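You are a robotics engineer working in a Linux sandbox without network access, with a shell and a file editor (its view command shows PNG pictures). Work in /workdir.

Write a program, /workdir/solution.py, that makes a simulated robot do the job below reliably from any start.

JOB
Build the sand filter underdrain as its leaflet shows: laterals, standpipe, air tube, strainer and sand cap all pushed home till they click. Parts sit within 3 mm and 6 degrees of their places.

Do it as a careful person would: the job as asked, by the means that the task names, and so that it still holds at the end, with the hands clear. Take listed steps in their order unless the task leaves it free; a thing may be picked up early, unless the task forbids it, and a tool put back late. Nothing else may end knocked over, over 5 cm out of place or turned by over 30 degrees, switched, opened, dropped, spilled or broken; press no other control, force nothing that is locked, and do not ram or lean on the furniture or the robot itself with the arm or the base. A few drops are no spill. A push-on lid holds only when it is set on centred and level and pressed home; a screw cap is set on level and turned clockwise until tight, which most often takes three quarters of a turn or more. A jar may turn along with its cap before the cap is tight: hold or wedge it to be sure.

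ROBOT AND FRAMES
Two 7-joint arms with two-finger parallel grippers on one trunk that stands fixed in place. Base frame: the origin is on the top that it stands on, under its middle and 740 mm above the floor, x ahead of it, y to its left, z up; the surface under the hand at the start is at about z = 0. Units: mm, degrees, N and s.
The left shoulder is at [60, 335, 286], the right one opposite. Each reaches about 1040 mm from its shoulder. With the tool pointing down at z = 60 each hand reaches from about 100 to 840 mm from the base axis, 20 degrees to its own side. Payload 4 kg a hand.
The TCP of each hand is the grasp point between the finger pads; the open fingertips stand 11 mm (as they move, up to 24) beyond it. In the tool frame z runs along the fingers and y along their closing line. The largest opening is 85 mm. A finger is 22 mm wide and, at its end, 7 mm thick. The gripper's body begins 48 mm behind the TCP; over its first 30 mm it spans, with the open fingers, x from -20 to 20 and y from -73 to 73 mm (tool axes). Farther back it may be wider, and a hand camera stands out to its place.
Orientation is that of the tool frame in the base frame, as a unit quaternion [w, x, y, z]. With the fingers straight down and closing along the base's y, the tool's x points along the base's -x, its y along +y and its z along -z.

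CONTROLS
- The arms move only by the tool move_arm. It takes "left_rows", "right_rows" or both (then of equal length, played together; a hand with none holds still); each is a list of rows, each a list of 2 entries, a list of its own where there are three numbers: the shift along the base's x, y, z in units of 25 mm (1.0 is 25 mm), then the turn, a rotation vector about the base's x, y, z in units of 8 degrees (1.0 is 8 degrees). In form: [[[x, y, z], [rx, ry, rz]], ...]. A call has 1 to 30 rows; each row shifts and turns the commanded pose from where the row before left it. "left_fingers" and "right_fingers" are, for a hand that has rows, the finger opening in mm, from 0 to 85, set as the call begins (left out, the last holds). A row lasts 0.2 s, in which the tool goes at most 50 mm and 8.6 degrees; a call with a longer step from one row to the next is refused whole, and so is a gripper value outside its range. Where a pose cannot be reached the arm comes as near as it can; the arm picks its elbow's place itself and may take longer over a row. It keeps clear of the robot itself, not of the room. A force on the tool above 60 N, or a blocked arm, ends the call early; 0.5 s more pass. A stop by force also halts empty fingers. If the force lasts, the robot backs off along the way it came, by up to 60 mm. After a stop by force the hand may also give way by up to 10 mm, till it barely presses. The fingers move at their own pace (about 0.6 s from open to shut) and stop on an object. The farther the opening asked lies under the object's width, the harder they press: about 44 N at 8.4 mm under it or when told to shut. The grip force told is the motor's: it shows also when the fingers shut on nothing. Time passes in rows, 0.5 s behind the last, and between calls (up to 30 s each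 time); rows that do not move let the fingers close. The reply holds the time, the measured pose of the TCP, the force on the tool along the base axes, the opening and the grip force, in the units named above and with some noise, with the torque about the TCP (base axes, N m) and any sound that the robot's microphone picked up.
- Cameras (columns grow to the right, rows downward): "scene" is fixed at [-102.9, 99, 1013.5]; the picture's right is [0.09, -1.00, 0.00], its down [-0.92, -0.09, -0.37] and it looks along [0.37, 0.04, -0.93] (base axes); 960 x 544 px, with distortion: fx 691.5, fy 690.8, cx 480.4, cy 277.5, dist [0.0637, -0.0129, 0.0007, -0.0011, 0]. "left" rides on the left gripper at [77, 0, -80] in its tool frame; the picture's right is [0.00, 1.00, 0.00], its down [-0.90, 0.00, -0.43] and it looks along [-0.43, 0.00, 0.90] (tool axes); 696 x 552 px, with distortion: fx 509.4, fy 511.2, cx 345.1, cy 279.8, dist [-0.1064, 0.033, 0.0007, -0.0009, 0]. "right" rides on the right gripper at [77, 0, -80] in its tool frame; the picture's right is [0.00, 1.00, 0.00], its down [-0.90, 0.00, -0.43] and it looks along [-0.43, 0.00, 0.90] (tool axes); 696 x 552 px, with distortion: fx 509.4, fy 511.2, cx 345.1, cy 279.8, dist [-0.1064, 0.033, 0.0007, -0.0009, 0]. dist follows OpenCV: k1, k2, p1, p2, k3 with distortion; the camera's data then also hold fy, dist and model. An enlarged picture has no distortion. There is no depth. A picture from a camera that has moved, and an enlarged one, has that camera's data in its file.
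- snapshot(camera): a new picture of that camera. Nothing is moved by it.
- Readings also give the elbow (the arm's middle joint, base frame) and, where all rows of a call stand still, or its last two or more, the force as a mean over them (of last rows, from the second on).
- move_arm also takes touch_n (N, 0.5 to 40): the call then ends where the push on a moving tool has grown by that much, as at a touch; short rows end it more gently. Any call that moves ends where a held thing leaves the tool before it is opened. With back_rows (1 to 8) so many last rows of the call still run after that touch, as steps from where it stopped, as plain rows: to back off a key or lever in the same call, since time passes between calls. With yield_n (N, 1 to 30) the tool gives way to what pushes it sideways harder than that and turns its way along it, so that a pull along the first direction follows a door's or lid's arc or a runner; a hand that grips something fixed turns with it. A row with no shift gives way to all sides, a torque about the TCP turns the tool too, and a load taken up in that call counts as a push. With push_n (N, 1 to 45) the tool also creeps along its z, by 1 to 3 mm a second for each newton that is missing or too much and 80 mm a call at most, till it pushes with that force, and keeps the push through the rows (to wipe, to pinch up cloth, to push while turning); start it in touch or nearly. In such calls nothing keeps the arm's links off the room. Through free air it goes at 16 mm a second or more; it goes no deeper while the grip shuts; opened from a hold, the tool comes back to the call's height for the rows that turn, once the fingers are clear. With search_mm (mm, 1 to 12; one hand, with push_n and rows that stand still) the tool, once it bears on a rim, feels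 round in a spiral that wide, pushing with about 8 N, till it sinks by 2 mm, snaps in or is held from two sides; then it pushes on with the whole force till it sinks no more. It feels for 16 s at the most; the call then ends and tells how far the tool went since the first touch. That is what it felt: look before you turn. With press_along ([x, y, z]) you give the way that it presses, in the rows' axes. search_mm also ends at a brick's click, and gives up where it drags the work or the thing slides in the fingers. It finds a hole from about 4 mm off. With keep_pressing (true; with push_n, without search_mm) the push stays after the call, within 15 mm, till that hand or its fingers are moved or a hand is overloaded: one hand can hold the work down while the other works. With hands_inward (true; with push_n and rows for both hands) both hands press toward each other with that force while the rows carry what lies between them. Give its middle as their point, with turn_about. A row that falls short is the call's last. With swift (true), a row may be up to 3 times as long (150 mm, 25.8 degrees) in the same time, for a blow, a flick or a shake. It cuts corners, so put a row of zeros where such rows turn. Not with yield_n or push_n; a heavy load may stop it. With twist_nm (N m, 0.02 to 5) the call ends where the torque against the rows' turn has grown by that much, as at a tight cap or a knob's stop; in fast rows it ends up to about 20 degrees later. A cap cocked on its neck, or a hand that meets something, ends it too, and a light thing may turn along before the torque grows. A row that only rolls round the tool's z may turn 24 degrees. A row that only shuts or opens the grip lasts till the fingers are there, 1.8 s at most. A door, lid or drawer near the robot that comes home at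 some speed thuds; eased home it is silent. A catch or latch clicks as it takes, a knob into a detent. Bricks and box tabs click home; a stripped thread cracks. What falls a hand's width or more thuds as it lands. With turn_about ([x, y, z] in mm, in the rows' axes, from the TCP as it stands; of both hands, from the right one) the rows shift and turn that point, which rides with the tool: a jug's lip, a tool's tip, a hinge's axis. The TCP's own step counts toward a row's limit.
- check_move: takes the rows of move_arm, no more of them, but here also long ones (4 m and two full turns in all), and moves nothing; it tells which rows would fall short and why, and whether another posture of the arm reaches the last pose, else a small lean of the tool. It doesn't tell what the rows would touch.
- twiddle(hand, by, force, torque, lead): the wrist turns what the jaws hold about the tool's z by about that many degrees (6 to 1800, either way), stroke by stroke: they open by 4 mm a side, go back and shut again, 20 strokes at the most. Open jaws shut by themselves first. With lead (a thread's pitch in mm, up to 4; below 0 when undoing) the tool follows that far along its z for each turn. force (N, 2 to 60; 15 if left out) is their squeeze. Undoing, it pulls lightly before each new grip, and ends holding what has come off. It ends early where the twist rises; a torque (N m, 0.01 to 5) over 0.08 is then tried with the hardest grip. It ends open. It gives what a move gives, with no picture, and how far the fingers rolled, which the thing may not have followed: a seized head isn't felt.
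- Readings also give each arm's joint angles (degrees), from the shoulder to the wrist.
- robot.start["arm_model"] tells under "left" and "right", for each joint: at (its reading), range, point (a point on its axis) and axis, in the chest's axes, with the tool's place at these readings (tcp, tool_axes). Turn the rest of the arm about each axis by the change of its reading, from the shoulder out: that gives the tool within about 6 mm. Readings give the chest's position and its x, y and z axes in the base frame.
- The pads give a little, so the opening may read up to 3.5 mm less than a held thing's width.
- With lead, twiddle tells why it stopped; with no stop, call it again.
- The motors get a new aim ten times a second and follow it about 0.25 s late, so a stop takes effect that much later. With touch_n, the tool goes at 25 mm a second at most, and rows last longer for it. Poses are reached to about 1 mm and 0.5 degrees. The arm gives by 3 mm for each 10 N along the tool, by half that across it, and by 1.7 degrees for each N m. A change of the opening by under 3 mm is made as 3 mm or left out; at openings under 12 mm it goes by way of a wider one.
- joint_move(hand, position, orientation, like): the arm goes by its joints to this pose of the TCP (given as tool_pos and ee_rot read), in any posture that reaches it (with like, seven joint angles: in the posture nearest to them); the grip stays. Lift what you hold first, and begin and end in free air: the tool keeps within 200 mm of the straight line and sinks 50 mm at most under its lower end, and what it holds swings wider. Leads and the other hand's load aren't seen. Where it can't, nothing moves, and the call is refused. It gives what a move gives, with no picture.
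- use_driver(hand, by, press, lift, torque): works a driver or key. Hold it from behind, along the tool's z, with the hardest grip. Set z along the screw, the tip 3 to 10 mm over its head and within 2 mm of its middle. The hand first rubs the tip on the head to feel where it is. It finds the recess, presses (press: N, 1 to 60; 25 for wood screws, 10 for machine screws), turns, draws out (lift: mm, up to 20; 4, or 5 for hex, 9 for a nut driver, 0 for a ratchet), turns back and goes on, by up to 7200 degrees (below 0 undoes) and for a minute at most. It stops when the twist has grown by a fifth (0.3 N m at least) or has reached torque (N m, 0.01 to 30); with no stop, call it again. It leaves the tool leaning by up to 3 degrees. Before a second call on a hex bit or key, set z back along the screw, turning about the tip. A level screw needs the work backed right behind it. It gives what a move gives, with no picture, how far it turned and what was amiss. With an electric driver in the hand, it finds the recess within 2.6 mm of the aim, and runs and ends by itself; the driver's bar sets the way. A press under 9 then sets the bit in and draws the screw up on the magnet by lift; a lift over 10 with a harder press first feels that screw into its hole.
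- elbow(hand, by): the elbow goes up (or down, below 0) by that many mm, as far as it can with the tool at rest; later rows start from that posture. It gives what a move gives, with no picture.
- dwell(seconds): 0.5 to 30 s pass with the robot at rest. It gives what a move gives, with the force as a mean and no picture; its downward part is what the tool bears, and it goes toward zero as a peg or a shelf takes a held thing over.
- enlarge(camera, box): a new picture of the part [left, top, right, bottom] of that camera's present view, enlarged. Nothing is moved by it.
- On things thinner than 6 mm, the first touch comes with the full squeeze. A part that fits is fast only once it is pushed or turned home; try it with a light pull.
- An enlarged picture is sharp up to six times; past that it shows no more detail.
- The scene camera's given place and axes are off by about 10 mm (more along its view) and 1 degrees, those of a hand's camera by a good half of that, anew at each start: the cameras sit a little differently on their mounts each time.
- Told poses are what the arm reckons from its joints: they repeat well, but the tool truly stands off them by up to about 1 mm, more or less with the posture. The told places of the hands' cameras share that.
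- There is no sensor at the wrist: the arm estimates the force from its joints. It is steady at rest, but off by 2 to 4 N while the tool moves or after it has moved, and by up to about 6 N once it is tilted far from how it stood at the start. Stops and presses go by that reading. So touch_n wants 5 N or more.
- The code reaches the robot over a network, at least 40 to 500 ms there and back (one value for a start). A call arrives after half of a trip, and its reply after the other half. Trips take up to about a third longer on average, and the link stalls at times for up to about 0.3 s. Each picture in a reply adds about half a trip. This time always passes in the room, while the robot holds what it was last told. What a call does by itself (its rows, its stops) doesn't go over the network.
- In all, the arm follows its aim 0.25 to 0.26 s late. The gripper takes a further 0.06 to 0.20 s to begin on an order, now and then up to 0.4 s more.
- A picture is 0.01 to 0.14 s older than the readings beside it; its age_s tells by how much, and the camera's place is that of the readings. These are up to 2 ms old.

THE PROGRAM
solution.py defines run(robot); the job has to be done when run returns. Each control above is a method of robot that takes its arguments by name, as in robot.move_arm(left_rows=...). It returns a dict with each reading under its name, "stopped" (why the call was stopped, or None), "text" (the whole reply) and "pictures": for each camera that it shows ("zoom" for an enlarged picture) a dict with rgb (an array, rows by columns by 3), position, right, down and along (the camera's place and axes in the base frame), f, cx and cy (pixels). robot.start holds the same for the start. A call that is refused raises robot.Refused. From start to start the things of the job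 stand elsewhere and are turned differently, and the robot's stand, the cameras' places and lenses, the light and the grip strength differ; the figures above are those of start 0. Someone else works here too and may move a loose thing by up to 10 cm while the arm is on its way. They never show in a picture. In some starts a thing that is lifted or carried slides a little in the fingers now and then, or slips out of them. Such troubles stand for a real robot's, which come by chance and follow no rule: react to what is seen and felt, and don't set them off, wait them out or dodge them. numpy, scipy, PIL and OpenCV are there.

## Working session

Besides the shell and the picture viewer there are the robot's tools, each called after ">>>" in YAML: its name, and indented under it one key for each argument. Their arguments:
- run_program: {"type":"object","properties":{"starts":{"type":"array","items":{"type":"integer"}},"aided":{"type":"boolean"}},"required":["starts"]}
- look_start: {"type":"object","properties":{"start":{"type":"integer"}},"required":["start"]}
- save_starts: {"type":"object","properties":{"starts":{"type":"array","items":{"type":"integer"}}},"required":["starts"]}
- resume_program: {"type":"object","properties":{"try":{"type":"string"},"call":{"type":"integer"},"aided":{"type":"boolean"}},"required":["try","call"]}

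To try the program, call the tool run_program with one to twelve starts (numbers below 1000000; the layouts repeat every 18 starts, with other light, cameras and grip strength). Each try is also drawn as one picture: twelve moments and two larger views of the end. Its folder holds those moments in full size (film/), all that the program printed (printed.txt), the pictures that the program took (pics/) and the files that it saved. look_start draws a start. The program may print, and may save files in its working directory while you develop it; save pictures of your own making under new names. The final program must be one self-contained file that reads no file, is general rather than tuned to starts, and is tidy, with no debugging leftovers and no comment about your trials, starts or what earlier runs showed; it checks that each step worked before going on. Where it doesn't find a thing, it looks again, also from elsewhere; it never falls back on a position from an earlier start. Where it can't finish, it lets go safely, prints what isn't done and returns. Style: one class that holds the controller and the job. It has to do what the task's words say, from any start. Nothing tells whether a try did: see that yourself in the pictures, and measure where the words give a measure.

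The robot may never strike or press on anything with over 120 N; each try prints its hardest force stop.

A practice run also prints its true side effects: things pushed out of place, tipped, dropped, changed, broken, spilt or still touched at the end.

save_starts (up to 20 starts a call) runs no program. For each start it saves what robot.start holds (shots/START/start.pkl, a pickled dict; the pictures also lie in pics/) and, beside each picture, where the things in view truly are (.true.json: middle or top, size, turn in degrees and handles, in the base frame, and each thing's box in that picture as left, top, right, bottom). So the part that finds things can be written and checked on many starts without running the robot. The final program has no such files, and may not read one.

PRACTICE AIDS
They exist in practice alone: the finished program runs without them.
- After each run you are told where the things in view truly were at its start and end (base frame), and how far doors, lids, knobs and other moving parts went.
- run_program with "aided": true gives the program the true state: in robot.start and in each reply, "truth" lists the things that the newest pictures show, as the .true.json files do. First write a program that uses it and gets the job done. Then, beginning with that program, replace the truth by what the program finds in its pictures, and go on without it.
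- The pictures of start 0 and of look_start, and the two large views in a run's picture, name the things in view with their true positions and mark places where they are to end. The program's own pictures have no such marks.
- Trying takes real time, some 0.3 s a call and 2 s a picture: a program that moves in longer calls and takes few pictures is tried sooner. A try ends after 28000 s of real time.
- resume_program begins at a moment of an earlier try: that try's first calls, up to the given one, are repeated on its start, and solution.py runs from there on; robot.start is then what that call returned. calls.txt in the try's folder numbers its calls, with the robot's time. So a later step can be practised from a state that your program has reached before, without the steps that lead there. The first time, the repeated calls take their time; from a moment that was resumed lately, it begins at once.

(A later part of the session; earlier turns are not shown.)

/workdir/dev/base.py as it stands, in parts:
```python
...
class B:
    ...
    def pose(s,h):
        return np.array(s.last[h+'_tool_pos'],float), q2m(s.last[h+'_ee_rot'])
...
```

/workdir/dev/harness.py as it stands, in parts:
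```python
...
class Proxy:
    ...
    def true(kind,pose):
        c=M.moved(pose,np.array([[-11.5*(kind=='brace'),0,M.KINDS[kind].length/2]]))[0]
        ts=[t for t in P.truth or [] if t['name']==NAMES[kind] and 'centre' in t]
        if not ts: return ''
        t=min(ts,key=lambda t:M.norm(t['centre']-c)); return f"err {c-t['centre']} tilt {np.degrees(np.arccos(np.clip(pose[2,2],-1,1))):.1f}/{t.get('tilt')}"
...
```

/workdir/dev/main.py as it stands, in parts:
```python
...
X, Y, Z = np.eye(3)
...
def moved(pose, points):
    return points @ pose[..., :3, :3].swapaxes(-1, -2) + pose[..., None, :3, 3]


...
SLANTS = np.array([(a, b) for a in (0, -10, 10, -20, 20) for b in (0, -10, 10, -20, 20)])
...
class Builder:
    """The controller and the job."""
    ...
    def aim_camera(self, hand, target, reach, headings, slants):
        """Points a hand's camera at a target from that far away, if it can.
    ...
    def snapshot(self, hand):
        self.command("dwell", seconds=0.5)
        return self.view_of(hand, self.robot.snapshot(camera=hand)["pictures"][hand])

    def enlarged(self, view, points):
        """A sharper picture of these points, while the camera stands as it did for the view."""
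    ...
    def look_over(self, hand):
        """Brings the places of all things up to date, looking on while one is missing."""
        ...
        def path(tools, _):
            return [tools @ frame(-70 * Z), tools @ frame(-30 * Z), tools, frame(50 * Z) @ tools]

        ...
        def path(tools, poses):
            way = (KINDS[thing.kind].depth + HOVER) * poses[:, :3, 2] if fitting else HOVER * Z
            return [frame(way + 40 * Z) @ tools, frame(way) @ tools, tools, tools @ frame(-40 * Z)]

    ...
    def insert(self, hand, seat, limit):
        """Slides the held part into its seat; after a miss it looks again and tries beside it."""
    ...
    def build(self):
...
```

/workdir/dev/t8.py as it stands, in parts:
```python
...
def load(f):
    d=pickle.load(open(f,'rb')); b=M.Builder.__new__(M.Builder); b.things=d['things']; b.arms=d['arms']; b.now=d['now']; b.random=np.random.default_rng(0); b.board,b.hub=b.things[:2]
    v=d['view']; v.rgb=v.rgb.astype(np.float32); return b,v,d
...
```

```bash
cd /workdir; cat dev/harness.py dev/summ.py; grep -n -i "strainer" runs/020_start2/log.txt | head -60
```

```text
"""practice wrapper: logging, overlays, state dumps"""
import sys,os,time,pickle,traceback,json
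sys.path.insert(0,'/workdir/dev')
import numpy as np, cv2
np.set_printoptions(precision=1,suppress=True,linewidth=200)
class Proxy:
    def __init__(s,robot,log): s.r=robot; s.n=0; s.start=robot.start; s.Refused=robot.Refused; s.log=log; s.truth={}; s.t=0; s.last=None
    def __getattr__(s,name):
        f=getattr(s.r,name)
        def call(**k):
            s.n+=1
            try: rep=f(**k)
            except s.r.Refused as e: s.log(f'  REFUSED {name} {e}'); raise
            s.t=rep.get('time_s',s.t); s.last=rep
            if rep.get('stopped'): s.log('  STOP',name,rep['stopped'].split(';')[0][:130],'at',np.array(rep[(k.get('hand') or ('left' if 'left_rows' in k else 'right'))+'_tool_pos']))
            if rep.get('heard') and rep['heard']!='snap': s.log('  HEARD',rep['heard'])
            for key in rep:
                if 'reach' in key or 'short' in key: s.log('  NOTE',key,str(rep[key])[:120])
            if rep.get('truth') and 'pictures' in rep and rep['pictures']: s.truth=rep['truth']
            return rep
        return call
NAMES={'brace':'tube brace','basket':'diffuser basket','strainer':'air strainer','cap':'sand cap','lateral':'slotted lateral','standpipe':'grey standpipe','air tube':'air tube','hub':'underdrain hub'}
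def go(robot,M,resume=None,setup=None,body=None):
    out=open('log.txt','w')
    def log(*a): print(f'{P.n:4d} {P.t:6.1f}',*a,file=out,flush=True)
    P=Proxy(robot,log); B=M.Builder
    if resume:
        st=pickle.load(open(resume,'rb')); b=B.__new__(B); b.__dict__.update(st['b']); b.robot=P; P.n=st['n']
        for t in b.things:
            if t.seat is not None and t.kind!='hub': t.seat=min(M.KINDS[t.kind].seats,key=lambda s:np.abs(s-t.seat).sum())
        b.command('dwell',seconds=0.5)
    else: b=B(P)
    os.makedirs('dbg',exist_ok=True); fits=[]
    def short(v):
        if isinstance(v,np.ndarray): return str(v[:3,3]) if v.shape==(4,4) else str(v) if v.size<8 else '..'
        if isinstance(v,M.Record): return getattr(v,'kind',None) or (f'{v.hand} cost {v.cost:.0f} lean {np.degrees(np.arcsin(np.clip(-v.grip[2,2],-1,1))):.0f} q{v.posture.round().astype(int)}' if hasattr(v,'cost') and np.ndim(v.grip)==2 else 'R')
        if isinstance(v,(float,np.floating)): return f'{v:.1f}'
        return str(v)[:30]
    def wrap(name,after=None,before=True):
        f=getattr(b,name)
        def g(*a,**k):
            if before: log(name,*map(short,a))
            r=f(*a,**k)
            if after: after(r,*a)
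            return r
        setattr(b,name,g)
    def true(kind,pose):
        c=M.moved(pose,np.array([[-11.5*(kind=='brace'),0,M.KINDS[kind].length/2]]))[0]
        ts=[t for t in P.truth or [] if t['name']==NAMES[kind] and 'centre' in t]
        if not ts: return ''
        t=min(ts,key=lambda t:M.norm(t['centre']-c)); return f"err {c-t['centre']} tilt {np.degrees(np.arccos(np.clip(pose[2,2],-1,1))):.1f}/{t.get('tilt')}"
    def overlay(tag):
        if not fits: return
        v=fits[-1].view; img=np.ascontiguousarray(v.rgb[:,:,::-1].astype(np.uint8))
        for f in fits:
            if f.view is not v: continue
            for p,k in zip(b.project(v,M.moved(f.pose,f.points)),f.weights/max(f.weights.max(),1e-9)): cv2.circle(img,tuple(np.rint(p*16).astype(int)),14,(0,255,0) if k>0.3 else (0,0,255),-1,cv2.LINE_AA,4)
        cv2.putText(img,f'{P.n} {tag}',(5,20),0,0.6,(0,255,255),2); cv2.imwrite(f'dbg/{P.n:04d}_{tag}.jpg',img); fits.clear()
    wrap('fit',lambda r,*a:r and fits.append(r),False)
    def settled(r,view,thing,*a):
        fits.clear()
        if r: fits.append(r); log('  settle',thing.kind,f'{r.share:.2f} {r.shown:.2f}',r.pose[:3,3],r.pose[:3,2].round(2),true(thing.kind,r.pose) if thing.kind in NAMES else ''); overlay('settle_'+thing.kind.replace(' ',''))
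    wrap('settle',settled,False)
    wrap('snapshot',lambda r,*a:fits.clear(),False)
    wrap('track',lambda r,v:(log('  track',' '.join(f'{f.share:.2f}' for f in fits),'hub',b.hub.pose is not None and b.hub.pose[:3,3],'lost',[t.kind for t in b.things if t.pose is None]),overlay('track')),False)
    views=[]
    mg=b.measure_grip
    def measure_grip(hand,view):
        th=b.arms[hand].load; g0=th.grip.copy(); fits.clear()
        pickle.dump(dict(view=M.Record(**{**vars(view),'rgb':view.rgb.astype(np.uint8)}),tool=b.tool(hand),hand=hand,things=b.things,arms=b.arms,truth=P.truth,now={k:v for k,v in b.now.items() if k not in('pictures','truth')}),open(f'dbg/{P.n:04d}.pkl','wb'))
        try: mg(hand,view)
        finally:
            d=M.between(g0,th.grip); log('  grip',[round(float(f.share),2) for f in fits],'d',d,true(th.kind,b.tool(hand)@th.grip))
            if sys.exc_info()[0]: overlay('gripfail')
    b.measure_grip=measure_grip
    ms=b.measure_seat
    def measure_seat(th,view):
        p0=b.hub.pose.copy(); k=len(fits); ms(th,view); z=M.frame(M.KINDS[th].seats[0][2,3]*M.Z)
        log('  seat',[round(float(f.share),2) for f in fits[k:]],'d',M.between(p0@z,b.hub.pose@z),true('hub',b.hub.pose)); overlay('align')
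    b.measure_seat=measure_seat
    dr=b.drive; rows=b.rows
    def drive(hand,home,axis,depth,limit):
        tr=[]; f0=b.force(hand); load=b.arms[hand].load; tip=load.grip[:,3] if load else np.array([0,0,0,1.]); last=[0]
        def rows2(h,r,**k):
            x=rows(h,r,**k); d=(b.tool(h)-home)[:3]@tip; F=b.force(h)-f0; side=M.norm(d-axis*(d@axis))
            if F@axis>3.5 or last[0]>3.5 or abs(d@axis-depth)<2.6: tr.append(f'{d@axis:.1f}/{F@axis:.0f}({side:.1f},{M.norm(F-axis*(F@axis)):.0f})')
            last[0]=F@axis; return x
        b.rows=rows2
        try: r=dr(hand,home,axis,depth,limit)
        finally: b.rows=rows
        log('  drive',load.kind if load else 'PRESS',f'{np.degrees(np.arctan2(axis[1],axis[0]))%360:.0f}' if axis[2]<.5 else 'v',hand,'CLICK' if b.clicked else 'silent',f'end {r[0]:.1f}/{r[1]:.0f} str {b.strength(hand,b.joints(hand)[None],axis[None])[0]:.0f} :',' '.join(tr)); return r
    b.drive=drive
    for n in ('get_bearings','fit_part','park','grasp','insert','put_down','press','search_seats'): wrap(n)
    wrap('grasp',lambda r,t,w:log('  lifted w',b.now[w.hand+'_width']),False)
    rec=b.recover
    def recover():
        log('recover')
        try: rec()
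        except M.Trouble as e: log('TROUBLE in recover',e); raise
    b.recover=recover
    wrap('hold_hub',lambda r,h,*a:log('  holding F',b.force(h),'at',b.tool(h)[:3,3],b.tool(h)[:3,2],'planned',a[0].tool[:3,3]),False)
    wrap('calibrate',lambda r,h,fs:log('  calib',h,r[:3,3],[round(float(f.share),2) for f in fs],true('hub',r)),False)
    nm=b.next_move; plain=[k for k in b.__dict__ if not callable(b.__dict__[k]) and k!='robot']
    def next_move():
        pickle.dump(dict(n=P.n,b={k:b.__dict__[k] for k in plain if k!='now'}),open(f'dbg/state_{P.n:04d}.pkl','wb')); log('==== next_move')
        try: return nm()
        except M.Trouble as e: log('TROUBLE',e); raise
    b.next_move=next_move; b.log=log; b.P=P
    if resume: b.get_bearings=lambda h:None
    if setup: setup(b)
    t0=time.process_time()
    try: (body or B.build)(b)
    except Exception: log(traceback.format_exc()); print('CRASH',traceback.format_exc()[-150:])
    log('END cpu',round(time.process_time()-t0),'undone',[t.kind for t in b.parts if not t.home]); print('END t',P.t)
import sys,re,glob
for d in sorted(glob.glob(f'/workdir/runs/{sys.argv[1]}_start*'),key=lambda d:int(d.split('start')[-1])):
    out=[]
    for l in open(d+'/log.txt'):
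        w=l.split()
        if len(w)<3: continue
        if w[2]=='drive':
            m=re.search(r'drive (.*) (\S+) (left|right) (CLICK|silent) end (\S+)/(\S+) str (\d+)',l); pk=max([0]+[int(x) for x in re.findall(r'/(\d+)\(',l)])
            out.append(f"{m[1][:3]}{m[2] if m[2]!='v' else ''}{'!' if m[4]=='CLICK' else '?'+m[5]+'/'}{pk}")
        elif w[2]=='park': out.append('P:'+w[3][:5])
        elif w[2]=='TROUBLE': out.append(f'\n   [{w[0]} '+' '.join(w[3:]).split(';')[0][:100]+']')
        elif w[2] in('END',): out.append('\n   '+' '.join(w[:]))
        elif 'Error' in w[0]: out.append('\n   '+l.strip()[:150])
    print(d.split('/')[-1],' '.join(out))
11:  55  100.6   track 0.70 0.84 hub [270.2  60.9   9. ] lost ['lateral', 'lateral', 'lateral', 'lateral', 'lateral', 'lateral', 'standpipe', 'air tube', 'brace', 'basket', 'strainer', 'cap']
22:  66  100.6   settle strainer 0.89 1.00 [88.1 70.1  8.1] [0.7 0.7 0. ] err [-0.7 -0.6  0.1] tilt 90.0/90
173: 780 1119.3 fit_part strainer
174: 780 1119.3 grasp strainer right cost 109 lean 45 q[ 61  68 -22  55  -1  99 149]
175: 789 1138.5   settle strainer 0.93 1.00 [89.4 71.6  8.3] [0.7 0.7 0. ] err [0.6 0.9 0.4] tilt 89.7/90
182: 825 1182.2   drive strainer v right silent end -9.0/25 str 52 : 11.9/-2(0.1,0) 10.5/-1(0.4,0) 2.1/9(0.1,1) 2.1/13(0.3,1) 2.0/18(0.2,2) 1.1/21(0.3,3) -0.4/23(0.7,4) -1.5/29(0.4,1) -1.7/32(0.7,3) -3.3/33(0.4,2) -9.1/25(0.3,3) -9.2/-3(0.6,0)
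185: 832 1195.6 press strainer
190: 862 1231.3 press strainer
195: 893 1267.8 press strainer
210: 969 1364.6 END cpu 50 undone ['strainer']
```

```bash
cd /workdir; sed -n 150,215p runs/020_start2/log.txt | cut -c1-330; cat runs/020_start2/printed.txt | head; ls runs/020_start2/pics | tail -30; grep -n -i "snap\|heard" runs/020_start2/calls.txt | head -20; sed -n 808,830p runs/020_start2/calls.txt | cut -c1-250
```

```text
 634  938.1 grasp brace left cost 140 lean 50 q[ 91  54 -25  83  49  83  26]
 651  964.1   settle brace 0.83 1.00 [ 155.1 -119.1    9.1] [-0.  0.  1.] err [-0.2 -0.1  0.2] tilt 0.5/0
 657  972.6   lifted w 40.8
 662  982.0 insert left [  0.   0. 200.] 9
 664  983.1   grip [0.91, 0.91] d [-0.7  1.   0.4 -0.3 -0.   0. ] err [ 0.5 -0.9 -0. ] tilt 0.5/1
 664  983.1   seat [0.7] d [-0.5 -1.2 -0.1  0.1  0.1 -0.1] err [-1.1 -0.1 -0.1] tilt 0.2/0
 669  988.7   grip [0.91, 0.91] d [-0.   0.4 -0.  -0.  -0.  -0.1] err [ 0.7 -1.5  0. ] tilt 0.3/0
 669  988.7   seat [0.76] d [ 0.2 -0.   0.2  0.   0.1  0. ] err [-1.2 -0.1  0.1] tilt 0.3/0
 704 1025.3   drive brace v left silent end 0.2/10 str 60 : 88.6/1(0.5,1) 87.8/1(0.5,1) 85.0/2(0.6,1) 0.2/7(1.3,1) 0.2/10(1.4,1) 1.9/2(0.8,0)
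 706 1028.4 ==== next_move
 711 1034.6   track 0.94 0.61 0.83 0.80 0.96 hub [271.   62.6   9. ] lost []
 711 1034.6 fit_part basket
 711 1034.6 grasp basket right cost 53 lean 50 q[ 15  47   0  90 -29  75 -31]
 721 1050.2   settle basket 0.89 1.00 [351.  -63.4   8.8] [-0. -0.  1.] err [ 1.   0.5 -0.2] tilt 0.2/0
 727 1060.1   lifted w 51.2
 730 1065.0 insert right [  0.   0. 212.] 9
 732 1066.1   grip [0.69, 0.73] d [ 1.2 -2.1 -1.   0.3  0.5 -0.2] err [ 1.2 -0.6  0.2] tilt 0.7/2
 732 1066.1   seat [0.78] d [ 1.7  1.3 -0.2  0.  -0.1 -0.1] err [ 0.9  1.1 -0.2] tilt 0.1/0
 737 1071.9   grip [0.7, 0.91] d [-1.4 -0.1  1.7 -0.1 -2.5  0.1] err [ 1.2  0.6 -0. ] tilt 2.3/2
 737 1071.9   seat [0.77] d [-0.2  0.3 -0.1  0.1 -0.1  0.1] err [ 0.9  1.7 -0.3] tilt 0.2/0
 772 1108.3   drive basket v right silent end 0.2/12 str 54 : 76.1/2(0.3,1) 75.3/3(0.6,1) 73.4/2(0.6,1) 72.0/4(0.4,1) 70.8/2(0.9,1) 61.6/4(0.5,2) 60.7/2(0.6,2) 40.7/4(1.3,1) 32.5/4(1.3,1) 24.6/3(1.2,0) 4.7/4(1.2,1) 3.5/4(1.2,1) 2.4/2(1.1,1) 0.3/6(0.9,1) 0.3/8(0.9,1) 0.2/12(1.0,1) 1.2/2(0.6,2)
 774 1111.2 ==== next_move
 780 1119.3   track 0.93 0.60 0.60 0.76 0.98 hub [272.2  64.    9. ] lost []
 780 1119.3 fit_part strainer
 780 1119.3 grasp strainer right cost 109 lean 45 q[ 61  68 -22  55  -1  99 149]
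 789 1138.5   settle strainer 0.93 1.00 [89.4 71.6  8.3] [0.7 0.7 0. ] err [0.6 0.9 0.4] tilt 89.7/90
 795 1147.0   lifted w 15.6
 798 1154.2 insert right [-36.   0. 266.] 50
 800 1155.4   grip [0.94, 0.94] d [ 1.4  1.4  1.1 -0.1 -0.2  0.1] err [-0.5  1.1 -0.1] tilt 0.1/0
 800 1155.4   seat [0.76] d [ 0.3 -0.1 -0.5 -0.   0.1  0.1] err [ 0.   0.8 -0.5] tilt 0.1/0
 805 1161.0   grip [0.93, 0.93] d [ 0.2  0.3  0.1  0.   0.2 -0. ] err [-0.5  1.7 -0.1] tilt 0.6/1
 805 1161.0   seat [0.81] d [-0.2  0.3  0.1 -0.  -0.  -0.1] err [ 0.   1.  -0.4] tilt 0.1/0
 825 1182.2   drive strainer v right silent end -9.0/25 str 52 : 11.9/-2(0.1,0) 10.5/-1(0.4,0) 2.1/9(0.1,1) 2.1/13(0.3,1) 2.0/18(0.2,2) 1.1/21(0.3,3) -0.4/23(0.7,4) -1.5/29(0.4,1) -1.7/32(0.7,3) -3.3/33(0.4,2) -9.1/25(0.3,3) -9.2/-3(0.6,0)
 827 1185.1 ==== next_move
 832 1195.6   track 0.93 0.58 0.58 0.97 hub [272.  64.   9.] lost []
 832 1195.6 press strainer
 836 1201.3   seat [0.84] d [ 0.9 -0.1  0.   0.  -0.  -0. ] err [0.9 1.1 0. ] tilt 0.0/0
 857 1224.8   drive PRESS v right silent end 1.0/51 str 4630 : 2.0/1(0.3,1) 2.0/6(0.3,3) 1.8/10(0.4,3) 1.7/14(0.4,2) 1.7/17(0.6,2) 1.6/22(0.4,2) 1.6/25(0.4,3) 1.5/32(0.4,3) 1.4/34(0.5,4) 1.4/39(0.3,3) 1.3/44(0.6,3) 1.3/45(0.8,3) 1.0/49(0.4,1) 1.0/51(0.3,2) 1.9/3(0.3,2)
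 859 1228.1 ==== next_move
 862 1231.3   track 0.93 0.59 0.59 0.97 hub [272.6  64.2   9. ] lost []
 862 1231.3 press strainer
 866 1236.6   seat [0.83] d [ 0.8 -0.1 -0.2  0.  -0.  -0.1] err [ 0.4  1.3 -0.2] tilt 0.0/0
 888 1261.3   drive PRESS v right silent end 1.6/51 str 6480 : 2.4/2(0.7,1) 2.2/5(0.3,1) 2.1/7(0.7,1) 2.0/12(0.2,0) 2.0/17(0.2,1) 1.9/22(0.7,2) 1.8/26(0.8,2) 1.8/31(0.4,2) 1.8/35(0.2,2) 1.7/40(0.5,2) 1.6/42(0.7,2) 1.6/47(0.4,2) 1.5/50(0.6,3) 1.6/51(0.5,2) 2.2/4(0.6,3)
 890 1264.5 ==== next_move
 893 1267.8   track 0.93 0.59 0.60 0.98 hub [273.4  64.1   9. ] lost []
 893 1267.8 press strainer
 897 1273.3   seat [0.82] d [ 0.4 -0.1 -0.1  0.  -0.  -0. ] err [ 0.8  1.1 -0.1] tilt 0.0/0
 919 1297.7   drive PRESS v right silent end 1.2/52 str 5658 : 2.0/3(0.2,0) 2.0/8(0.3,2) 1.9/10(0.4,1) 1.9/15(0.7,1) 1.8/18(0.5,1) 1.8/24(0.6,1) 1.7/25(0.6,1) 1.7/32(0.2,2) 1.4/36(0.4,2) 1.4/40(0.5,2) 1.3/43(0.5,1) 1.3/45(0.8,2) 1.3/48(0.4,2) 1.2/52(0.4,2) 1.9/5(0.4,1)
 921 1300.9 ==== next_move
 924 1304.2   track 0.92 0.59 0.59 0.97 hub [273.4  64.1   9. ] lost []
 924 1304.2 fit_part cap
 924 1304.2 grasp cap right cost 70 lean 70 q[33 41  0 91  5 68 11]
 931 1315.5   settle cap 0.95 1.00 [ 393.9 -141.7    8.7] [0. 0. 1.] err [ 0.9  0.3 -0.3] tilt 0.1/0
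 937 1323.8   lifted w 39.3
 940 1330.8 insert right [  0.   0. 272.] 50
 942 1331.9   grip [0.93, 0.93] d [-0.1 -1.1 -0.2  0.   0.1 -0. ] err [ 0.2  0.5 -0.1] tilt 0.3/0
 942 1331.9   seat [0.77] d [ 0.4  0.1 -0.1  0.1 -0.  -0.1] err [ 0.9  1.4 -0.1] tilt 0.1/0
 947 1337.7   grip [0.93, 0.93] d [-0.1  0.1 -0.4 -0.   0.1  0. ] err [0.4 0.6 0.1] tilt 0.2/0
 947 1337.7   seat [0.56] d [-0.3 -0.1  2.4  0.  -0.1  0.3] err [1.  1.5 2.3] tilt 0.2/0
 964 1355.7   drive cap v right CLICK end -2.9/14 str 89 : 14.7/3(0.9,0) 12.5/0(0.4,2) -2.0/6(0.4,1) -2.0/10(0.1,1) -2.9/14(0.6,1) -2.9/0(0.6,0)
 969 1364.6 END cpu 50 undone ['strainer']
END t 1364.6
796_right.json
796_right.png
840_right.json
840_right.png
848_right.json
848_right.png
849_zoom.json
849_zoom.png
860_right.json
860_right.png
865_right.json
865_right.png
893_right.json
893_right.png
897_right.json
897_right.png
923_right.json
923_right.png
928_right.json
928_right.png
955_right.json
955_right.png
959_right.json
959_right.png
987_right.json
987_right.png
993_right.json
993_right.png
994_zoom.json
994_zoom.png
9:9 24.7 s snapshot
12:12 28.8 s snapshot
20:20 42.7 s snapshot
24:24 49.9 s snapshot
28:28 54.4 s snapshot
40:40 74.5 s snapshot
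44:44 81.2 s snapshot
47:47 84.9 s snapshot
51:51 93.7 s snapshot
55:55 100.7 s snapshot
72:72 122.7 s snapshot
83:83 135.5 s snapshot
91:91 150.0 s snapshot
102:102 172.3 s snapshot
125:125 205.3 s snapshot
130:130 211.4 s snapshot
164:164 259.0 s snapshot
176:176 279.4 s snapshot
187:187 295.0 s snapshot
192:192 300.9 s snapshot
808 1164.3 s move_arm
809 1165.3 s move_arm
810 1166.4 s move_arm
811 1167.4 s move_arm
812 1168.5 s move_arm
813 1169.5 s move_arm
814 1170.5 s move_arm
815 1171.6 s move_arm
816 1172.6 s move_arm
817 1173.6 s move_arm
818 1174.6 s move_arm
819 1175.7 s move_arm
820 1176.7 s move_arm
821 1177.7 s move_arm
822 1178.7 s move_arm
823 1179.8 s move_arm
824 1180.8 s move_arm
825 1182.2 s move_arm
826 1183.3 s move_arm
827 1185.1 s move_arm
828 1188.3 s joint_move
829 1191.4 s joint_move
830 1194.4 s joint_move
```

View /workdir/start0/pics/000_scene.png

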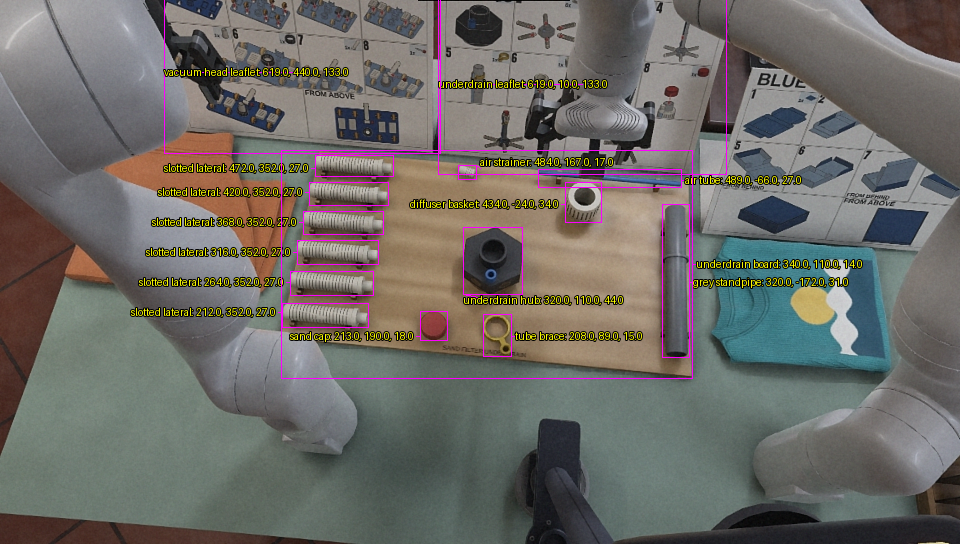

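```bash
cd /workdir; for r in 020_start0 020_start1 020_start2 020_start7; do python3 - <<E
import pickle,glob,sys
sys.path.insert(0,'dev')
fs=sorted(glob.glob('runs/$r/dbg/0*.pkl')+glob.glob('runs/$r/dbg/1*.pkl'))
d=pickle.load(open(fs[-1],'rb'))
print('$r',fs[-1])
for t in d['truth']:
    if t['name'] in('air tube','air strainer','grey standpipe','diffuser basket','tube brace','sand cap','underdrain hub'): print('  ',{k:v for k,v in t.items() if k not in('box','size')})
E
done; ls start0/pics; ls runs | head -50
```

```text
020_start0 runs/020_start0/dbg/1032.pkl
   {'name': 'tube brace', 'centre': [321.0, 109.0, 215.0], 'yaw': -92.0, 'tilt': 0, 'foot_top_z': [209.0, 221.0]}
   {'name': 'diffuser basket', 'centre': [334.0, 108.0, 246.0], 'yaw': 161.0, 'tilt': 0, 'foot_top_z': [221.0, 271.0]}
   {'name': 'grey standpipe', 'centre': [333.0, 109.0, 175.0], 'yaw': 32.0, 'tilt': 0, 'foot_top_z': [55.0, 295.0]}
   {'name': 'air tube', 'centre': [297.0, 110.0, 171.0], 'yaw': -1.0, 'tilt': 180, 'foot_top_z': [55.0, 287.0]}
   {'name': 'air strainer', 'centre': [298.0, 110.0, 290.0], 'yaw': -59.0, 'tilt': 0, 'foot_top_z': [277.0, 303.0]}
   {'name': 'sand cap', 'centre': [333.0, 109.0, 312.0], 'yaw': -117.0, 'tilt': 0, 'foot_top_z': [303.0, 321.0]}
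   {'name': 'underdrain hub', 'centre': [333.0, 109.0, 44.0], 'yaw': -91.0, 'tilt': 0, 'foot_top_z': [9.0, 79.0]}
020_start1 runs/020_start1/dbg/0997.pkl
   {'name': 'tube brace', 'centre': [311.0, 65.0, 215.0], 'yaw': -91.0, 'tilt': 0, 'foot_top_z': [209.0, 221.0]}
   {'name': 'diffuser basket', 'centre': [324.0, 65.0, 246.0], 'yaw': -109.0, 'tilt': 0, 'foot_top_z': [221.0, 271.0]}
   {'name': 'grey standpipe', 'centre': [324.0, 65.0, 175.0], 'yaw': 34.0, 'tilt': 0, 'foot_top_z': [55.0, 295.0]}
   {'name': 'air tube', 'centre': [288.0, 65.0, 171.0], 'yaw': -20.0, 'tilt': 180, 'foot_top_z': [55.0, 287.0]}
   {'name': 'air strainer', 'centre': [288.0, 66.0, 290.0], 'yaw': -143.0, 'tilt': 0, 'foot_top_z': [277.0, 303.0]}
   {'name': 'sand cap', 'centre': [324.0, 65.0, 312.0], 'yaw': 116.0, 'tilt': 0, 'foot_top_z': [303.0, 321.0]}
   {'name': 'underdrain hub', 'centre': [324.0, 65.0, 44.0], 'yaw': -91.0, 'tilt': 0, 'foot_top_z': [9.0, 79.0]}
020_start2 runs/020_start2/dbg/0947.pkl
   {'name': 'tube brace', 'centre': [261.0, 63.0, 215.0], 'yaw': -90.0, 'tilt': 0, 'foot_top_z': [209.0, 221.0]}
   {'name': 'diffuser basket', 'centre': [274.0, 64.0, 246.0], 'yaw': 171.0, 'tilt': 0, 'foot_top_z': [221.0, 271.0]}
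   {'name': 'grey standpipe', 'centre': [273.0, 63.0, 175.0], 'yaw': 49.0, 'tilt': 0, 'foot_top_z': [55.0, 295.0]}
   {'name': 'air tube', 'centre': [237.0, 63.0, 171.0], 'yaw': -14.0, 'tilt': 180, 'foot_top_z': [55.0, 287.0]}
   {'name': 'air strainer', 'centre': [237.0, 63.0, 290.0], 'yaw': 90.0, 'tilt': 0, 'foot_top_z': [277.0, 303.0]}
   {'name': 'sand cap', 'centre': [273.0, 63.0, 312.0], 'yaw': -22.0, 'tilt': 0, 'foot_top_z': [303.0, 321.0]}
   {'name': 'underdrain hub', 'centre': [273.0, 63.0, 44.0], 'yaw': -90.0, 'tilt': 0, 'foot_top_z': [9.0, 79.0]}
020_start7 runs/020_start7/dbg/1040.pkl
   {'name': 'tube brace', 'centre': [261.0, 115.0, 215.0], 'yaw': -90.0, 'tilt': 0, 'foot_top_z': [209.0, 221.0]}
   {'name': 'diffuser basket', 'centre': [273.0, 115.0, 246.0], 'yaw': 107.0, 'tilt': 0, 'foot_top_z': [221.0, 271.0]}
   {'name': 'grey standpipe', 'centre': [273.0, 114.0, 175.0], 'yaw': 48.0, 'tilt': 0, 'foot_top_z': [55.0, 295.0]}
   {'name': 'air tube', 'centre': [237.0, 114.0, 171.0], 'yaw': 0.0, 'tilt': 180, 'foot_top_z': [55.0, 287.0]}
   {'name': 'air strainer', 'centre': [237.0, 114.0, 290.0], 'yaw': 152.0, 'tilt': 0, 'foot_top_z': [277.0, 303.0]}
   {'name': 'sand cap', 'centre': [272.0, 114.0, 311.0], 'yaw': -87.0, 'tilt': 0, 'foot_top_z': [302.0, 320.0]}
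   {'name': 'underdrain hub', 'centre': [273.0, 114.0, 44.0], 'yaw': -90.0, 'tilt': 0, 'foot_top_z': [9.0, 79.0]}
000_left.json
000_left.png
000_right.json
000_right.png
000_scene.json
000_scene.png
002_start1
003_start0
004_start0
005_start0
006_start0
007_start0
008_start0
009_start0
010_start0
011_start0
012_start0
013_start0
014_start4
014_start6
015_start10
015_start14
015_start36
015_start37
015_start38
015_start39
015_start41
015_start43
015_start47
015_start49
015_start52
015_start53
016_start3
017_start0
017_start3
018_start3
019_start3
020_start0
020_start1
020_start2
020_start4
020_start5
020_start7
```

```bash
cd /workdir; ls runs/020_start2/pics | head -60 | tr '\n' ' '; ls runs/020_start2/dbg | grep -i tube; ls runs/00[2-6]*/pics | head -80 | tr '\n' ' '
```

```text
000_left.json 000_left.png 000_right.json 000_right.png 000_scene.json 000_scene.png 012_left.json 012_left.png 016_left.json 016_left.png 026_left.json 026_left.png 031_left.json 031_left.png 036_left.json 036_left.png 052_right.json 052_right.png 057_right.json 057_right.png 060_right.json 060_right.png 066_right.json 066_right.png 071_right.json 071_right.png 072_zoom.json 072_zoom.png 073_zoom.json 073_zoom.png 074_zoom.json 074_zoom.png 075_zoom.json 075_zoom.png 076_zoom.json 076_zoom.png 077_zoom.json 077_zoom.png 079_zoom.json 079_zoom.png 080_zoom.json 080_zoom.png 081_zoom.json 081_zoom.png 082_zoom.json 082_zoom.png 083_zoom.json 083_zoom.png 084_zoom.json 084_zoom.png 091_right.json 091_right.png 092_zoom.json 092_zoom.png 1005_right.json 1005_right.png 1010_right.json 1010_right.png 103_right.json 103_right.png 0063_settle_airtube.jpg
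0594_settle_airtube.jpg
runs/002_start1/pics: 000_left.json 000_left.png 000_right.json 000_right.png 000_scene.json 000_scene.png  runs/003_start0/pics: 000_left.json 000_left.png 000_right.json 000_right.png 000_scene.json 000_scene.png 002_right.json 002_right.png 004_right.json 004_right.png 005_zoom.json 005_zoom.png  runs/004_start0/pics: 000_left.json 000_left.png 000_right.json 000_right.png 000_scene.json 000_scene.png 003_zoom.json 003_zoom.png 004_zoom.json 004_zoom.png 005_zoom.json 005_zoom.png 006_zoom.json 006_zoom.png 007_zoom.json 007_zoom.png 008_zoom.json 008_zoom.png 009_zoom.json 009_zoom.png 010_zoom.json 010_zoom.png 011_zoom.json 011_zoom.png 012_zoom.json 012_zoom.png 015_right.json 015_right.png 016_zoom.json 016_zoom.png 018_right.json 018_right.png 019_zoom.json 019_zoom.png 021_right.json 021_right.png 022_zoom.json 022_zoom.png 025_right.json 025_right.png 026_zoom.json 026_zoom.png 028_right.json 028_right.png 029_zoom.json 029_zoom.png 031_right.json 031_right.png 032_zoom.json 032_zoom.png 035_right.json 035_right.png 036_zoom.json 036_zoom.png 039_right.json 039_right.png 040_zoom.json 
```

```bash
cd /workdir; cat dev/mont.py; python3 - <<'E'
import cv2,glob,numpy as np
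fs=sorted(glob.glob('runs/004_start0/pics/*zoom.png'))
ims=[]
for f in fs:
    i=cv2.imread(f); i=cv2.resize(i,(260,200)); cv2.putText(i,f.split('/')[-1][:3],(3,18),0,0.6,(0,0,255),2); ims.append(i)
while len(ims)%6: ims.append(ims[0]*0)
cv2.imwrite('pics/m0.png',np.vstack([np.hstack(ims[k:k+6]) for k in range(0,len(ims),6)]))
print(len(fs))
E
```

```text
import sys, cv2, numpy as np
out=sys.argv[1]; cols=int(sys.argv[2]); w=int(sys.argv[3]); fs=sys.argv[4:]
ims=[cv2.imread(f) for f in fs]; h=int(w*ims[0].shape[0]/ims[0].shape[1])
T=[]
for f,i in zip(fs,ims):
    s=min(w/i.shape[1],h/i.shape[0]); r=cv2.resize(i,None,fx=s,fy=s,interpolation=cv2.INTER_AREA if s<1 else cv2.INTER_CUBIC)
    t=np.zeros((h,w,3),np.uint8); t[:r.shape[0],:r.shape[1]]=r[:h,:w]
    cv2.putText(t,f.split('/')[-1][:-4],(4,14),0,0.5,(0,255,255),1); T.append(t)
while len(T)%cols: T.append(T[0]*0)
cv2.imwrite(out,np.vstack([np.hstack(T[i:i+cols]) for i in range(0,len(T),cols)]))
22
```

View /workdir/pics/m0.png

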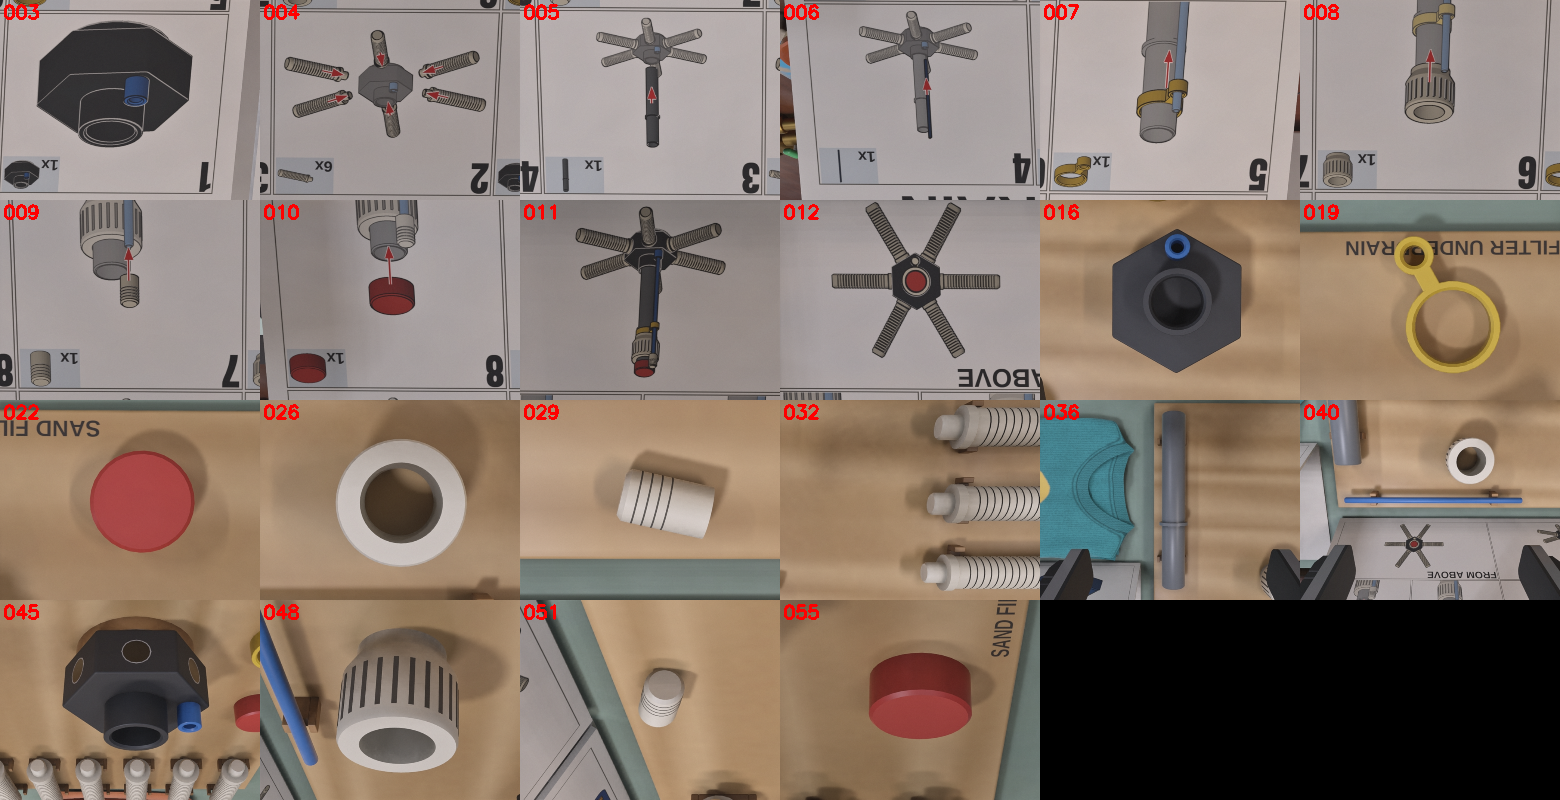

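```bash
cd /workdir; grep -n "air tube" runs/020_start{0,1,2,7}/log.txt | grep -v track | cut -c1-220; python3 - <<'E'
import json
for s in range(18):
    d=json.load(open(f'shots/{s}/pics/000_scene.true.json'))
    print(s,[(t['name'][:8],t['centre'],t['yaw'],t['tilt']) for t in d['things'] if t['name'] in('air tube','grey standpipe','underdrain board')])
E
cat solution.py
```

```text
runs/020_start0/log.txt:18:  53   86.9   settle air tube 0.92 1.00 [ 488.1 -182.4   26.5] [0. 1. 0.] err [-0.9 -0.4 -0.2] tilt 89.8/90
runs/020_start0/log.txt:163: 681 1058.2 fit_part air tube
runs/020_start0/log.txt:164: 681 1058.2 grasp air tube right cost 77 lean 45 q[  49   68    0   46   28  101 -143]
runs/020_start0/log.txt:165: 688 1067.5   settle air tube 0.90 0.72 [ 500.9 -183.    25.8] [0. 1. 0.] err [ 0.3 -0.  -0.5] tilt 89.7/90
runs/020_start0/log.txt:172: 722 1115.0   drive air tube v right CLICK end 1.2/11 str 58 : 17.1/-1(0.7,1) 15.0/-2(0.4,1) 2.1/6(0.2,2) 1.2/11(0.3,4) 1.2/-3(0.3,1)
runs/020_start1/log.txt:18:  56   97.9   settle air tube 0.94 1.00 [ 489.1 -231.3   26.8] [-0.  1.  0.] err [-0.4  0.7 -0.1] tilt 89.9/90
runs/020_start1/log.txt:155: 633 1023.6 fit_part air tube
runs/020_start1/log.txt:156: 633 1023.6 grasp air tube right cost 73 lean 45 q[  47   62    0   61   29   93 -145]
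runs/020_start1/log.txt:157: 639 1032.9   settle air tube 0.91 0.73 [ 491.8 -227.5   26. ] [-0.  1.  0.] err [ 0.7  0.5 -0.5] tilt 89.7/90
runs/020_start1/log.txt:164: 671 1083.1   drive air tube v right CLICK end 1.7/14 str 53 : 16.7/-0(0.6,1) 16.4/4(0.6,1) 12.0/-0(0.5,0) 2.6/6(0.6,1) 2.5/10(0.7,2) 1.7/14(0.3,3) 1.9/-3(0.3,1)
runs/020_start2/log.txt:19:  63  100.6   settle air tube 0.94 1.00 [ 439.3 -231.7   26.6] [-0.  1.  0.] err [-0.   0.3 -0.1] tilt 89.9/90
runs/020_start2/log.txt:137: 587  867.6 fit_part air tube
runs/020_start2/log.txt:138: 587  867.6 grasp air tube right cost 85 lean 45 q[  51   58    0   71   27   89 -150]
runs/020_start2/log.txt:139: 594  877.5   settle air tube 0.94 0.74 [ 441.1 -229.4   25.8] [-0.  1.  0.] err [-0.  -0.4 -0.5] tilt 89.7/90
runs/020_start2/log.txt:146: 626  923.9   drive air tube v right CLICK end 0.6/15 str 50 : 16.8/1(0.5,2) 14.6/1(0.9,1) 2.1/6(0.1,2) 1.9/9(0.3,1) 0.7/15(0.3,1) 0.7/2(0.4,3)
runs/020_start7/log.txt:21:  56   90.2   settle air tube 0.93 1.00 [ 437.4 -182.3   26.6] [-0.  1.  0.] err [-1.6 -0.3 -0.1] tilt 89.9/90
runs/020_start7/log.txt:160: 662 1036.9 fit_part air tube
runs/020_start7/log.txt:161: 662 1036.9 grasp air tube right cost 86 lean 45 q[  54   63    0   59   25   96 -150]
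runs/020_start7/log.txt:162: 669 1047.2   settle air tube 0.91 0.75 [ 440.1 -178.9   25.9] [0. 1. 0.] err [ 0.2  0.1 -0.5] tilt 89.7/90
runs/020_start7/log.txt:169: 703 1100.3   drive air tube v right CLICK end 0.8/13 str 48 : 17.1/-0(0.2,2) 14.5/1(0.4,2) 2.2/4(0.3,2) 2.0/10(0.1,3) 0.9/13(0.2,4) 1.2/-1(0.4,2)
0 [('grey sta', [320.0, -172.0, 31.0], -90.0, 90), ('air tube', [489.0, -66.0, 27.0], 180.0, 90), ('underdra', [340.0, 110.0, 14.0], -90.0, 0)]
1 [('grey sta', [320.0, -222.0, 31.0], -90.0, 90), ('air tube', [489.0, -116.0, 27.0], -180.0, 90), ('underdra', [340.0, 60.0, 14.0], -90.0, 0)]
2 [('grey sta', [270.0, -222.0, 31.0], -90.0, 90), ('air tube', [439.0, -116.0, 27.0], 180.0, 90), ('underdra', [290.0, 60.0, 14.0], -90.0, 0)]
3 [('grey sta', [320.0, -222.0, 31.0], -90.0, 90), ('air tube', [489.0, -116.0, 27.0], 180.0, 90), ('underdra', [340.0, 60.0, 14.0], -90.0, 0)]
4 [('grey sta', [270.0, -172.0, 31.0], -90.0, 90), ('air tube', [439.0, -66.0, 27.0], 180.0, 90)]
5 [('grey sta', [270.0, -222.0, 31.0], -90.0, 90), ('air tube', [439.0, -116.0, 27.0], 180.0, 90)]
6 [('grey sta', [320.0, -222.0, 31.0], -90.0, 90), ('air tube', [489.0, -116.0, 27.0], 180.0, 90), ('underdra', [340.0, 60.0, 14.0], -90.0, 0)]
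7 [('grey sta', [270.0, -172.0, 31.0], -90.0, 90), ('air tube', [439.0, -66.0, 27.0], 180.0, 90), ('underdra', [290.0, 110.0, 14.0], -90.0, 0)]
8 [('grey sta', [270.0, -172.0, 31.0], -90.0, 90), ('air tube', [439.0, -66.0, 27.0], 180.0, 90)]
9 [('grey sta', [270.0, -172.0, 31.0], -90.0, 90), ('air tube', [439.0, -66.0, 27.0], 180.0, 90), ('underdra', [290.0, 110.0, 14.0], -90.0, 0)]
10 [('grey sta', [320.0, -172.0, 31.0], -90.0, 90), ('air tube', [489.0, -66.0, 27.0], 180.0, 90)]
11 [('grey sta', [320.0, -222.0, 31.0], -90.0, 90), ('air tube', [489.0, -116.0, 27.0], 180.0, 90), ('underdra', [340.0, 60.0, 14.0], -90.0, 0)]
12 [('grey sta', [270.0, -172.0, 31.0], -90.0, 90), ('air tube', [439.0, -66.0, 27.0], 180.0, 90), ('underdra', [290.0, 110.0, 14.0], -90.0, 0)]
13 [('grey sta', [270.0, -172.0, 31.0], -90.0, 90), ('air tube', [439.0, -66.0, 27.0], 180.0, 90)]
14 [('grey sta', [270.0, -172.0, 31.0], -90.0, 90), ('air tube', [439.0, -66.0, 27.0], 180.0, 90), ('underdra', [290.0, 110.0, 14.0], -90.0, 0)]
15 [('grey sta', [320.0, -222.0, 31.0], -90.0, 90), ('air tube', [489.0, -116.0, 27.0], 180.0, 90), ('underdra', [340.0, 60.0, 14.0], -90.0, 0)]
16 [('grey sta', [270.0, -172.0, 31.0], -90.0, 90), ('air tube', [439.0, -66.0, 27.0], 180.0, 90), ('underdra', [290.0, 110.0, 14.0], -90.0, 0)]
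17 [('grey sta', [320.0, -222.0, 31.0], -90.0, 90), ('air tube', [489.0, -116.0, 27.0], 180.0, 90), ('underdra', [340.0, 60.0, 14.0], -90.0, 0)]
import sys,os
sys.path.insert(0,'/workdir/dev')
import main as M, harness
M.print=lambda *a:None
def run(robot):
    harness.go(robot,M)
```

```bash
cd /workdir; cat > solution.py <<'E'
import sys,os
sys.path.insert(0,'/workdir/dev')
import main as M, harness, numpy as np, cv2
M.print=lambda *a:None
def setup(b):
    sp=b.same_poses
    def same(kind,pose):
        p=sp(kind,pose)
        if kind=='air tube': p=p[(p[:,2,2]>0.9)|(p[:,1,2]<-0.9)]
        return p
    b.same_poses=same
def body(b):
    t=[t for t in b.things if t.kind=='air tube'][0]
    b.look_over('right')
    for k,z in enumerate((0,232)):
        end=M.moved(t.pose,z*M.Z[None])[0]
        for j,sl in enumerate([(0,0),((35 if end[1]<t.pose[1,3]+100*t.pose[1,2] else -35),0)]):
            if b.aim_camera('right',end,190,range(0,360,30),M.SLANTS[:5]+sl):
                v=b.enlarged(b.snapshot('right'),end+M.CORNERS*16)
                cv2.imwrite(f'end_{int(end[1])}_{j}.png',v.rgb[:,:,::-1].astype(np.uint8))
    M.Builder.build(b)
def run(robot):
    harness.go(robot,M,resume='/workdir/runs/020_start2/dbg/state_0582.pkl',setup=setup,body=body)
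E
sed -n 580,584p runs/020_start2/calls.txt
```

```text
580 857.7 s move_arm
581 858.8 s move_arm
582 860.6 s move_arm
583 862.7 s joint_move
584 864.6 s joint_move
```

>>> resume_program:
  try: "020_start2"
  call: 582
  aided: true

```text
start 2: the program ran to its end; ended at 1287 s after 308 calls; force stops 0; side effects: none; picture: runs/021_start2/film.png
truly, at the start (base frame, mm): tube brace middle [163.0, -125.0, 15.0], turned 69.0 degrees; diffuser basket middle [144.0, 11.0, 34.0], turned -167.0 degrees; slotted lateral middle [162.0, 302.0, 27.0], turned 0.0 degrees; slotted lateral middle [214.0, 302.0, 27.0], turned 0.0 degrees; slotted lateral middle [266.0, 302.0, 27.0], turned 0.0 degrees; slotted lateral middle [318.0, 302.0, 27.0], turned 0.0 degrees; slotted lateral middle [370.0, 302.0, 27.0], turned 0.0 degrees; slotted lateral middle [422.0, 302.0, 27.0], turned 0.0 degrees; grey standpipe middle [270.0, -222.0, 31.0], turned -90.0 degrees; air tube middle [439.0, -116.0, 27.0], turned 180.0 degrees; air strainer middle [98.0, 80.0, 8.0], turned 135.0 degrees; sand cap middle [391.0, -145.0, 18.0], turned 54.0 degrees; underdrain leaflet middle [569.0, -40.0, 133.0], turned -90.0 degrees; underdrain hub middle [270.0, 60.0, 44.0], turned -90.0 degrees; vacuum head leaflet middle [569.0, 390.0, 133.0], turned -90.0 degrees; underdrain board middle [290.0, 60.0, 14.0], turned -90.0 degrees
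truly, at the end (base frame, mm): tube brace middle [260.0, 63.0, 215.0], turned -90.0 degrees; diffuser basket middle [271.0, 64.0, 246.0], turned 168.0 degrees; slotted lateral middle [192.0, 109.0, 39.0], turned -120.0 degrees; slotted lateral middle [272.0, 156.0, 39.0], turned 0.0 degrees; slotted lateral middle [352.0, 110.0, 39.0], turned -60.0 degrees; slotted lateral middle [272.0, -29.0, 39.0], turned -180.0 degrees; slotted lateral middle [192.0, 17.0, 39.0], turned -60.0 degrees; slotted lateral middle [352.0, 17.0, 39.0], turned -120.0 degrees; grey standpipe middle [272.0, 63.0, 175.0], turned 49.0 degrees; air tube middle [236.0, 63.0, 171.0], turned -45.0 degrees; air strainer middle [236.0, 63.0, 290.0], turned 94.0 degrees; sand cap middle [272.0, 63.0, 289.0], turned -24.0 degrees; kit box leaflet middle [454.0, -460.0, 121.0], turned -90.0 degrees; orange swim shorts middle [310.0, 573.0, 9.0], its own corners (two of the hem, then the upper outer ends) [[372.0, 391.0, 4.0], [386.0, 411.0, 13.0], [464.0, 525.0, 2.0], [464.0, 514.0, 14.0]], the middle of its top edge [468.0, 704.0, 17.0], 33% lying open; teal swim shirt middle [254.0, -419.0, 11.0], its own corners (two of the hem, then the upper outer ends) [[230.0, -299.0, 13.0], [296.0, -301.0, 9.0], [324.0, -388.0, 9.0], [182.0, -386.0, 11.0]], the middle of its top edge [252.0, -294.0, 8.0], 27% lying open; vacuum head leaflet middle [569.0, 390.0, 133.0], turned -90.0 degrees
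truly, parts that move: kitchen scale tare button slides from 0 (shut) to 2 (open) mm: -0 at the start, -0 to -0 on the way, -0 at the end
END t 1286.8
```

```bash
cd /workdir; grep -E "drive|air tube|TROUBLE|END" runs/021_start2/log.txt | cut -c1-300; ls runs/021_start2; python3 dev/mont.py pics/m0.png 4 380 runs/021_start2/end_*.png
```

```text
 607  896.6 fit_part air tube
 607  896.6 grasp air tube right cost 174 lean 35 q[  3  34   0 118 -58  43 137]
 616  914.9   settle air tube 0.94 0.74 [441.7   3.3  26.7] [ 0. -1. -0.] err [ 0.8  0.3 -0.4] tilt 90.1/90
 651  962.6   drive air tube v right CLICK end -0.0/11 str 38 : 17.1/-1(0.5,0) 14.5/-1(0.7,1) 1.1/9(0.4,2) 0.1/11(0.2,3) 0.1/-2(0.3,4)
 664  987.2 TROUBLE the left arm finds no free way
 729 1068.1   drive brace v left silent end -0.3/11 str 60 : 87.7/0(0.6,2) 85.3/-0(0.8,2) -0.3/6(0.9,3) -0.3/9(0.9,3) -0.3/11(0.7,2) 1.1/1(0.6,3)
 794 1148.2   drive basket v right silent end -0.2/10 str 52 : 76.5/2(0.2,2) 74.3/1(0.2,3) 73.2/1(0.3,2) 0.0/4(0.7,2) 0.0/6(0.6,2) -0.2/10(0.3,1) 0.7/1(0.5,3)
 839 1214.1   drive strainer v right CLICK end 2.1/9 str 52 : 12.5/-0(0.2,1) 10.2/-0(0.2,1) 3.2/6(0.4,4) 2.2/9(0.5,1) 2.3/2(0.7,2)
 885 1277.9   drive cap v right CLICK end -2.9/15 str 86 : 14.3/3(0.5,2) 12.6/2(0.4,1) -1.6/5(0.1,1) -1.7/10(0.3,1) -1.8/13(0.9,2) -2.9/15(0.5,1) -2.9/1(0.6,0)
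 890 1286.8 END cpu 16 undone []
calls.txt
dbg
end_-230_0.png
end_1_0.png
end_1_1.png
film
film.png
log.txt
pics
printed.txt
solution.py
```

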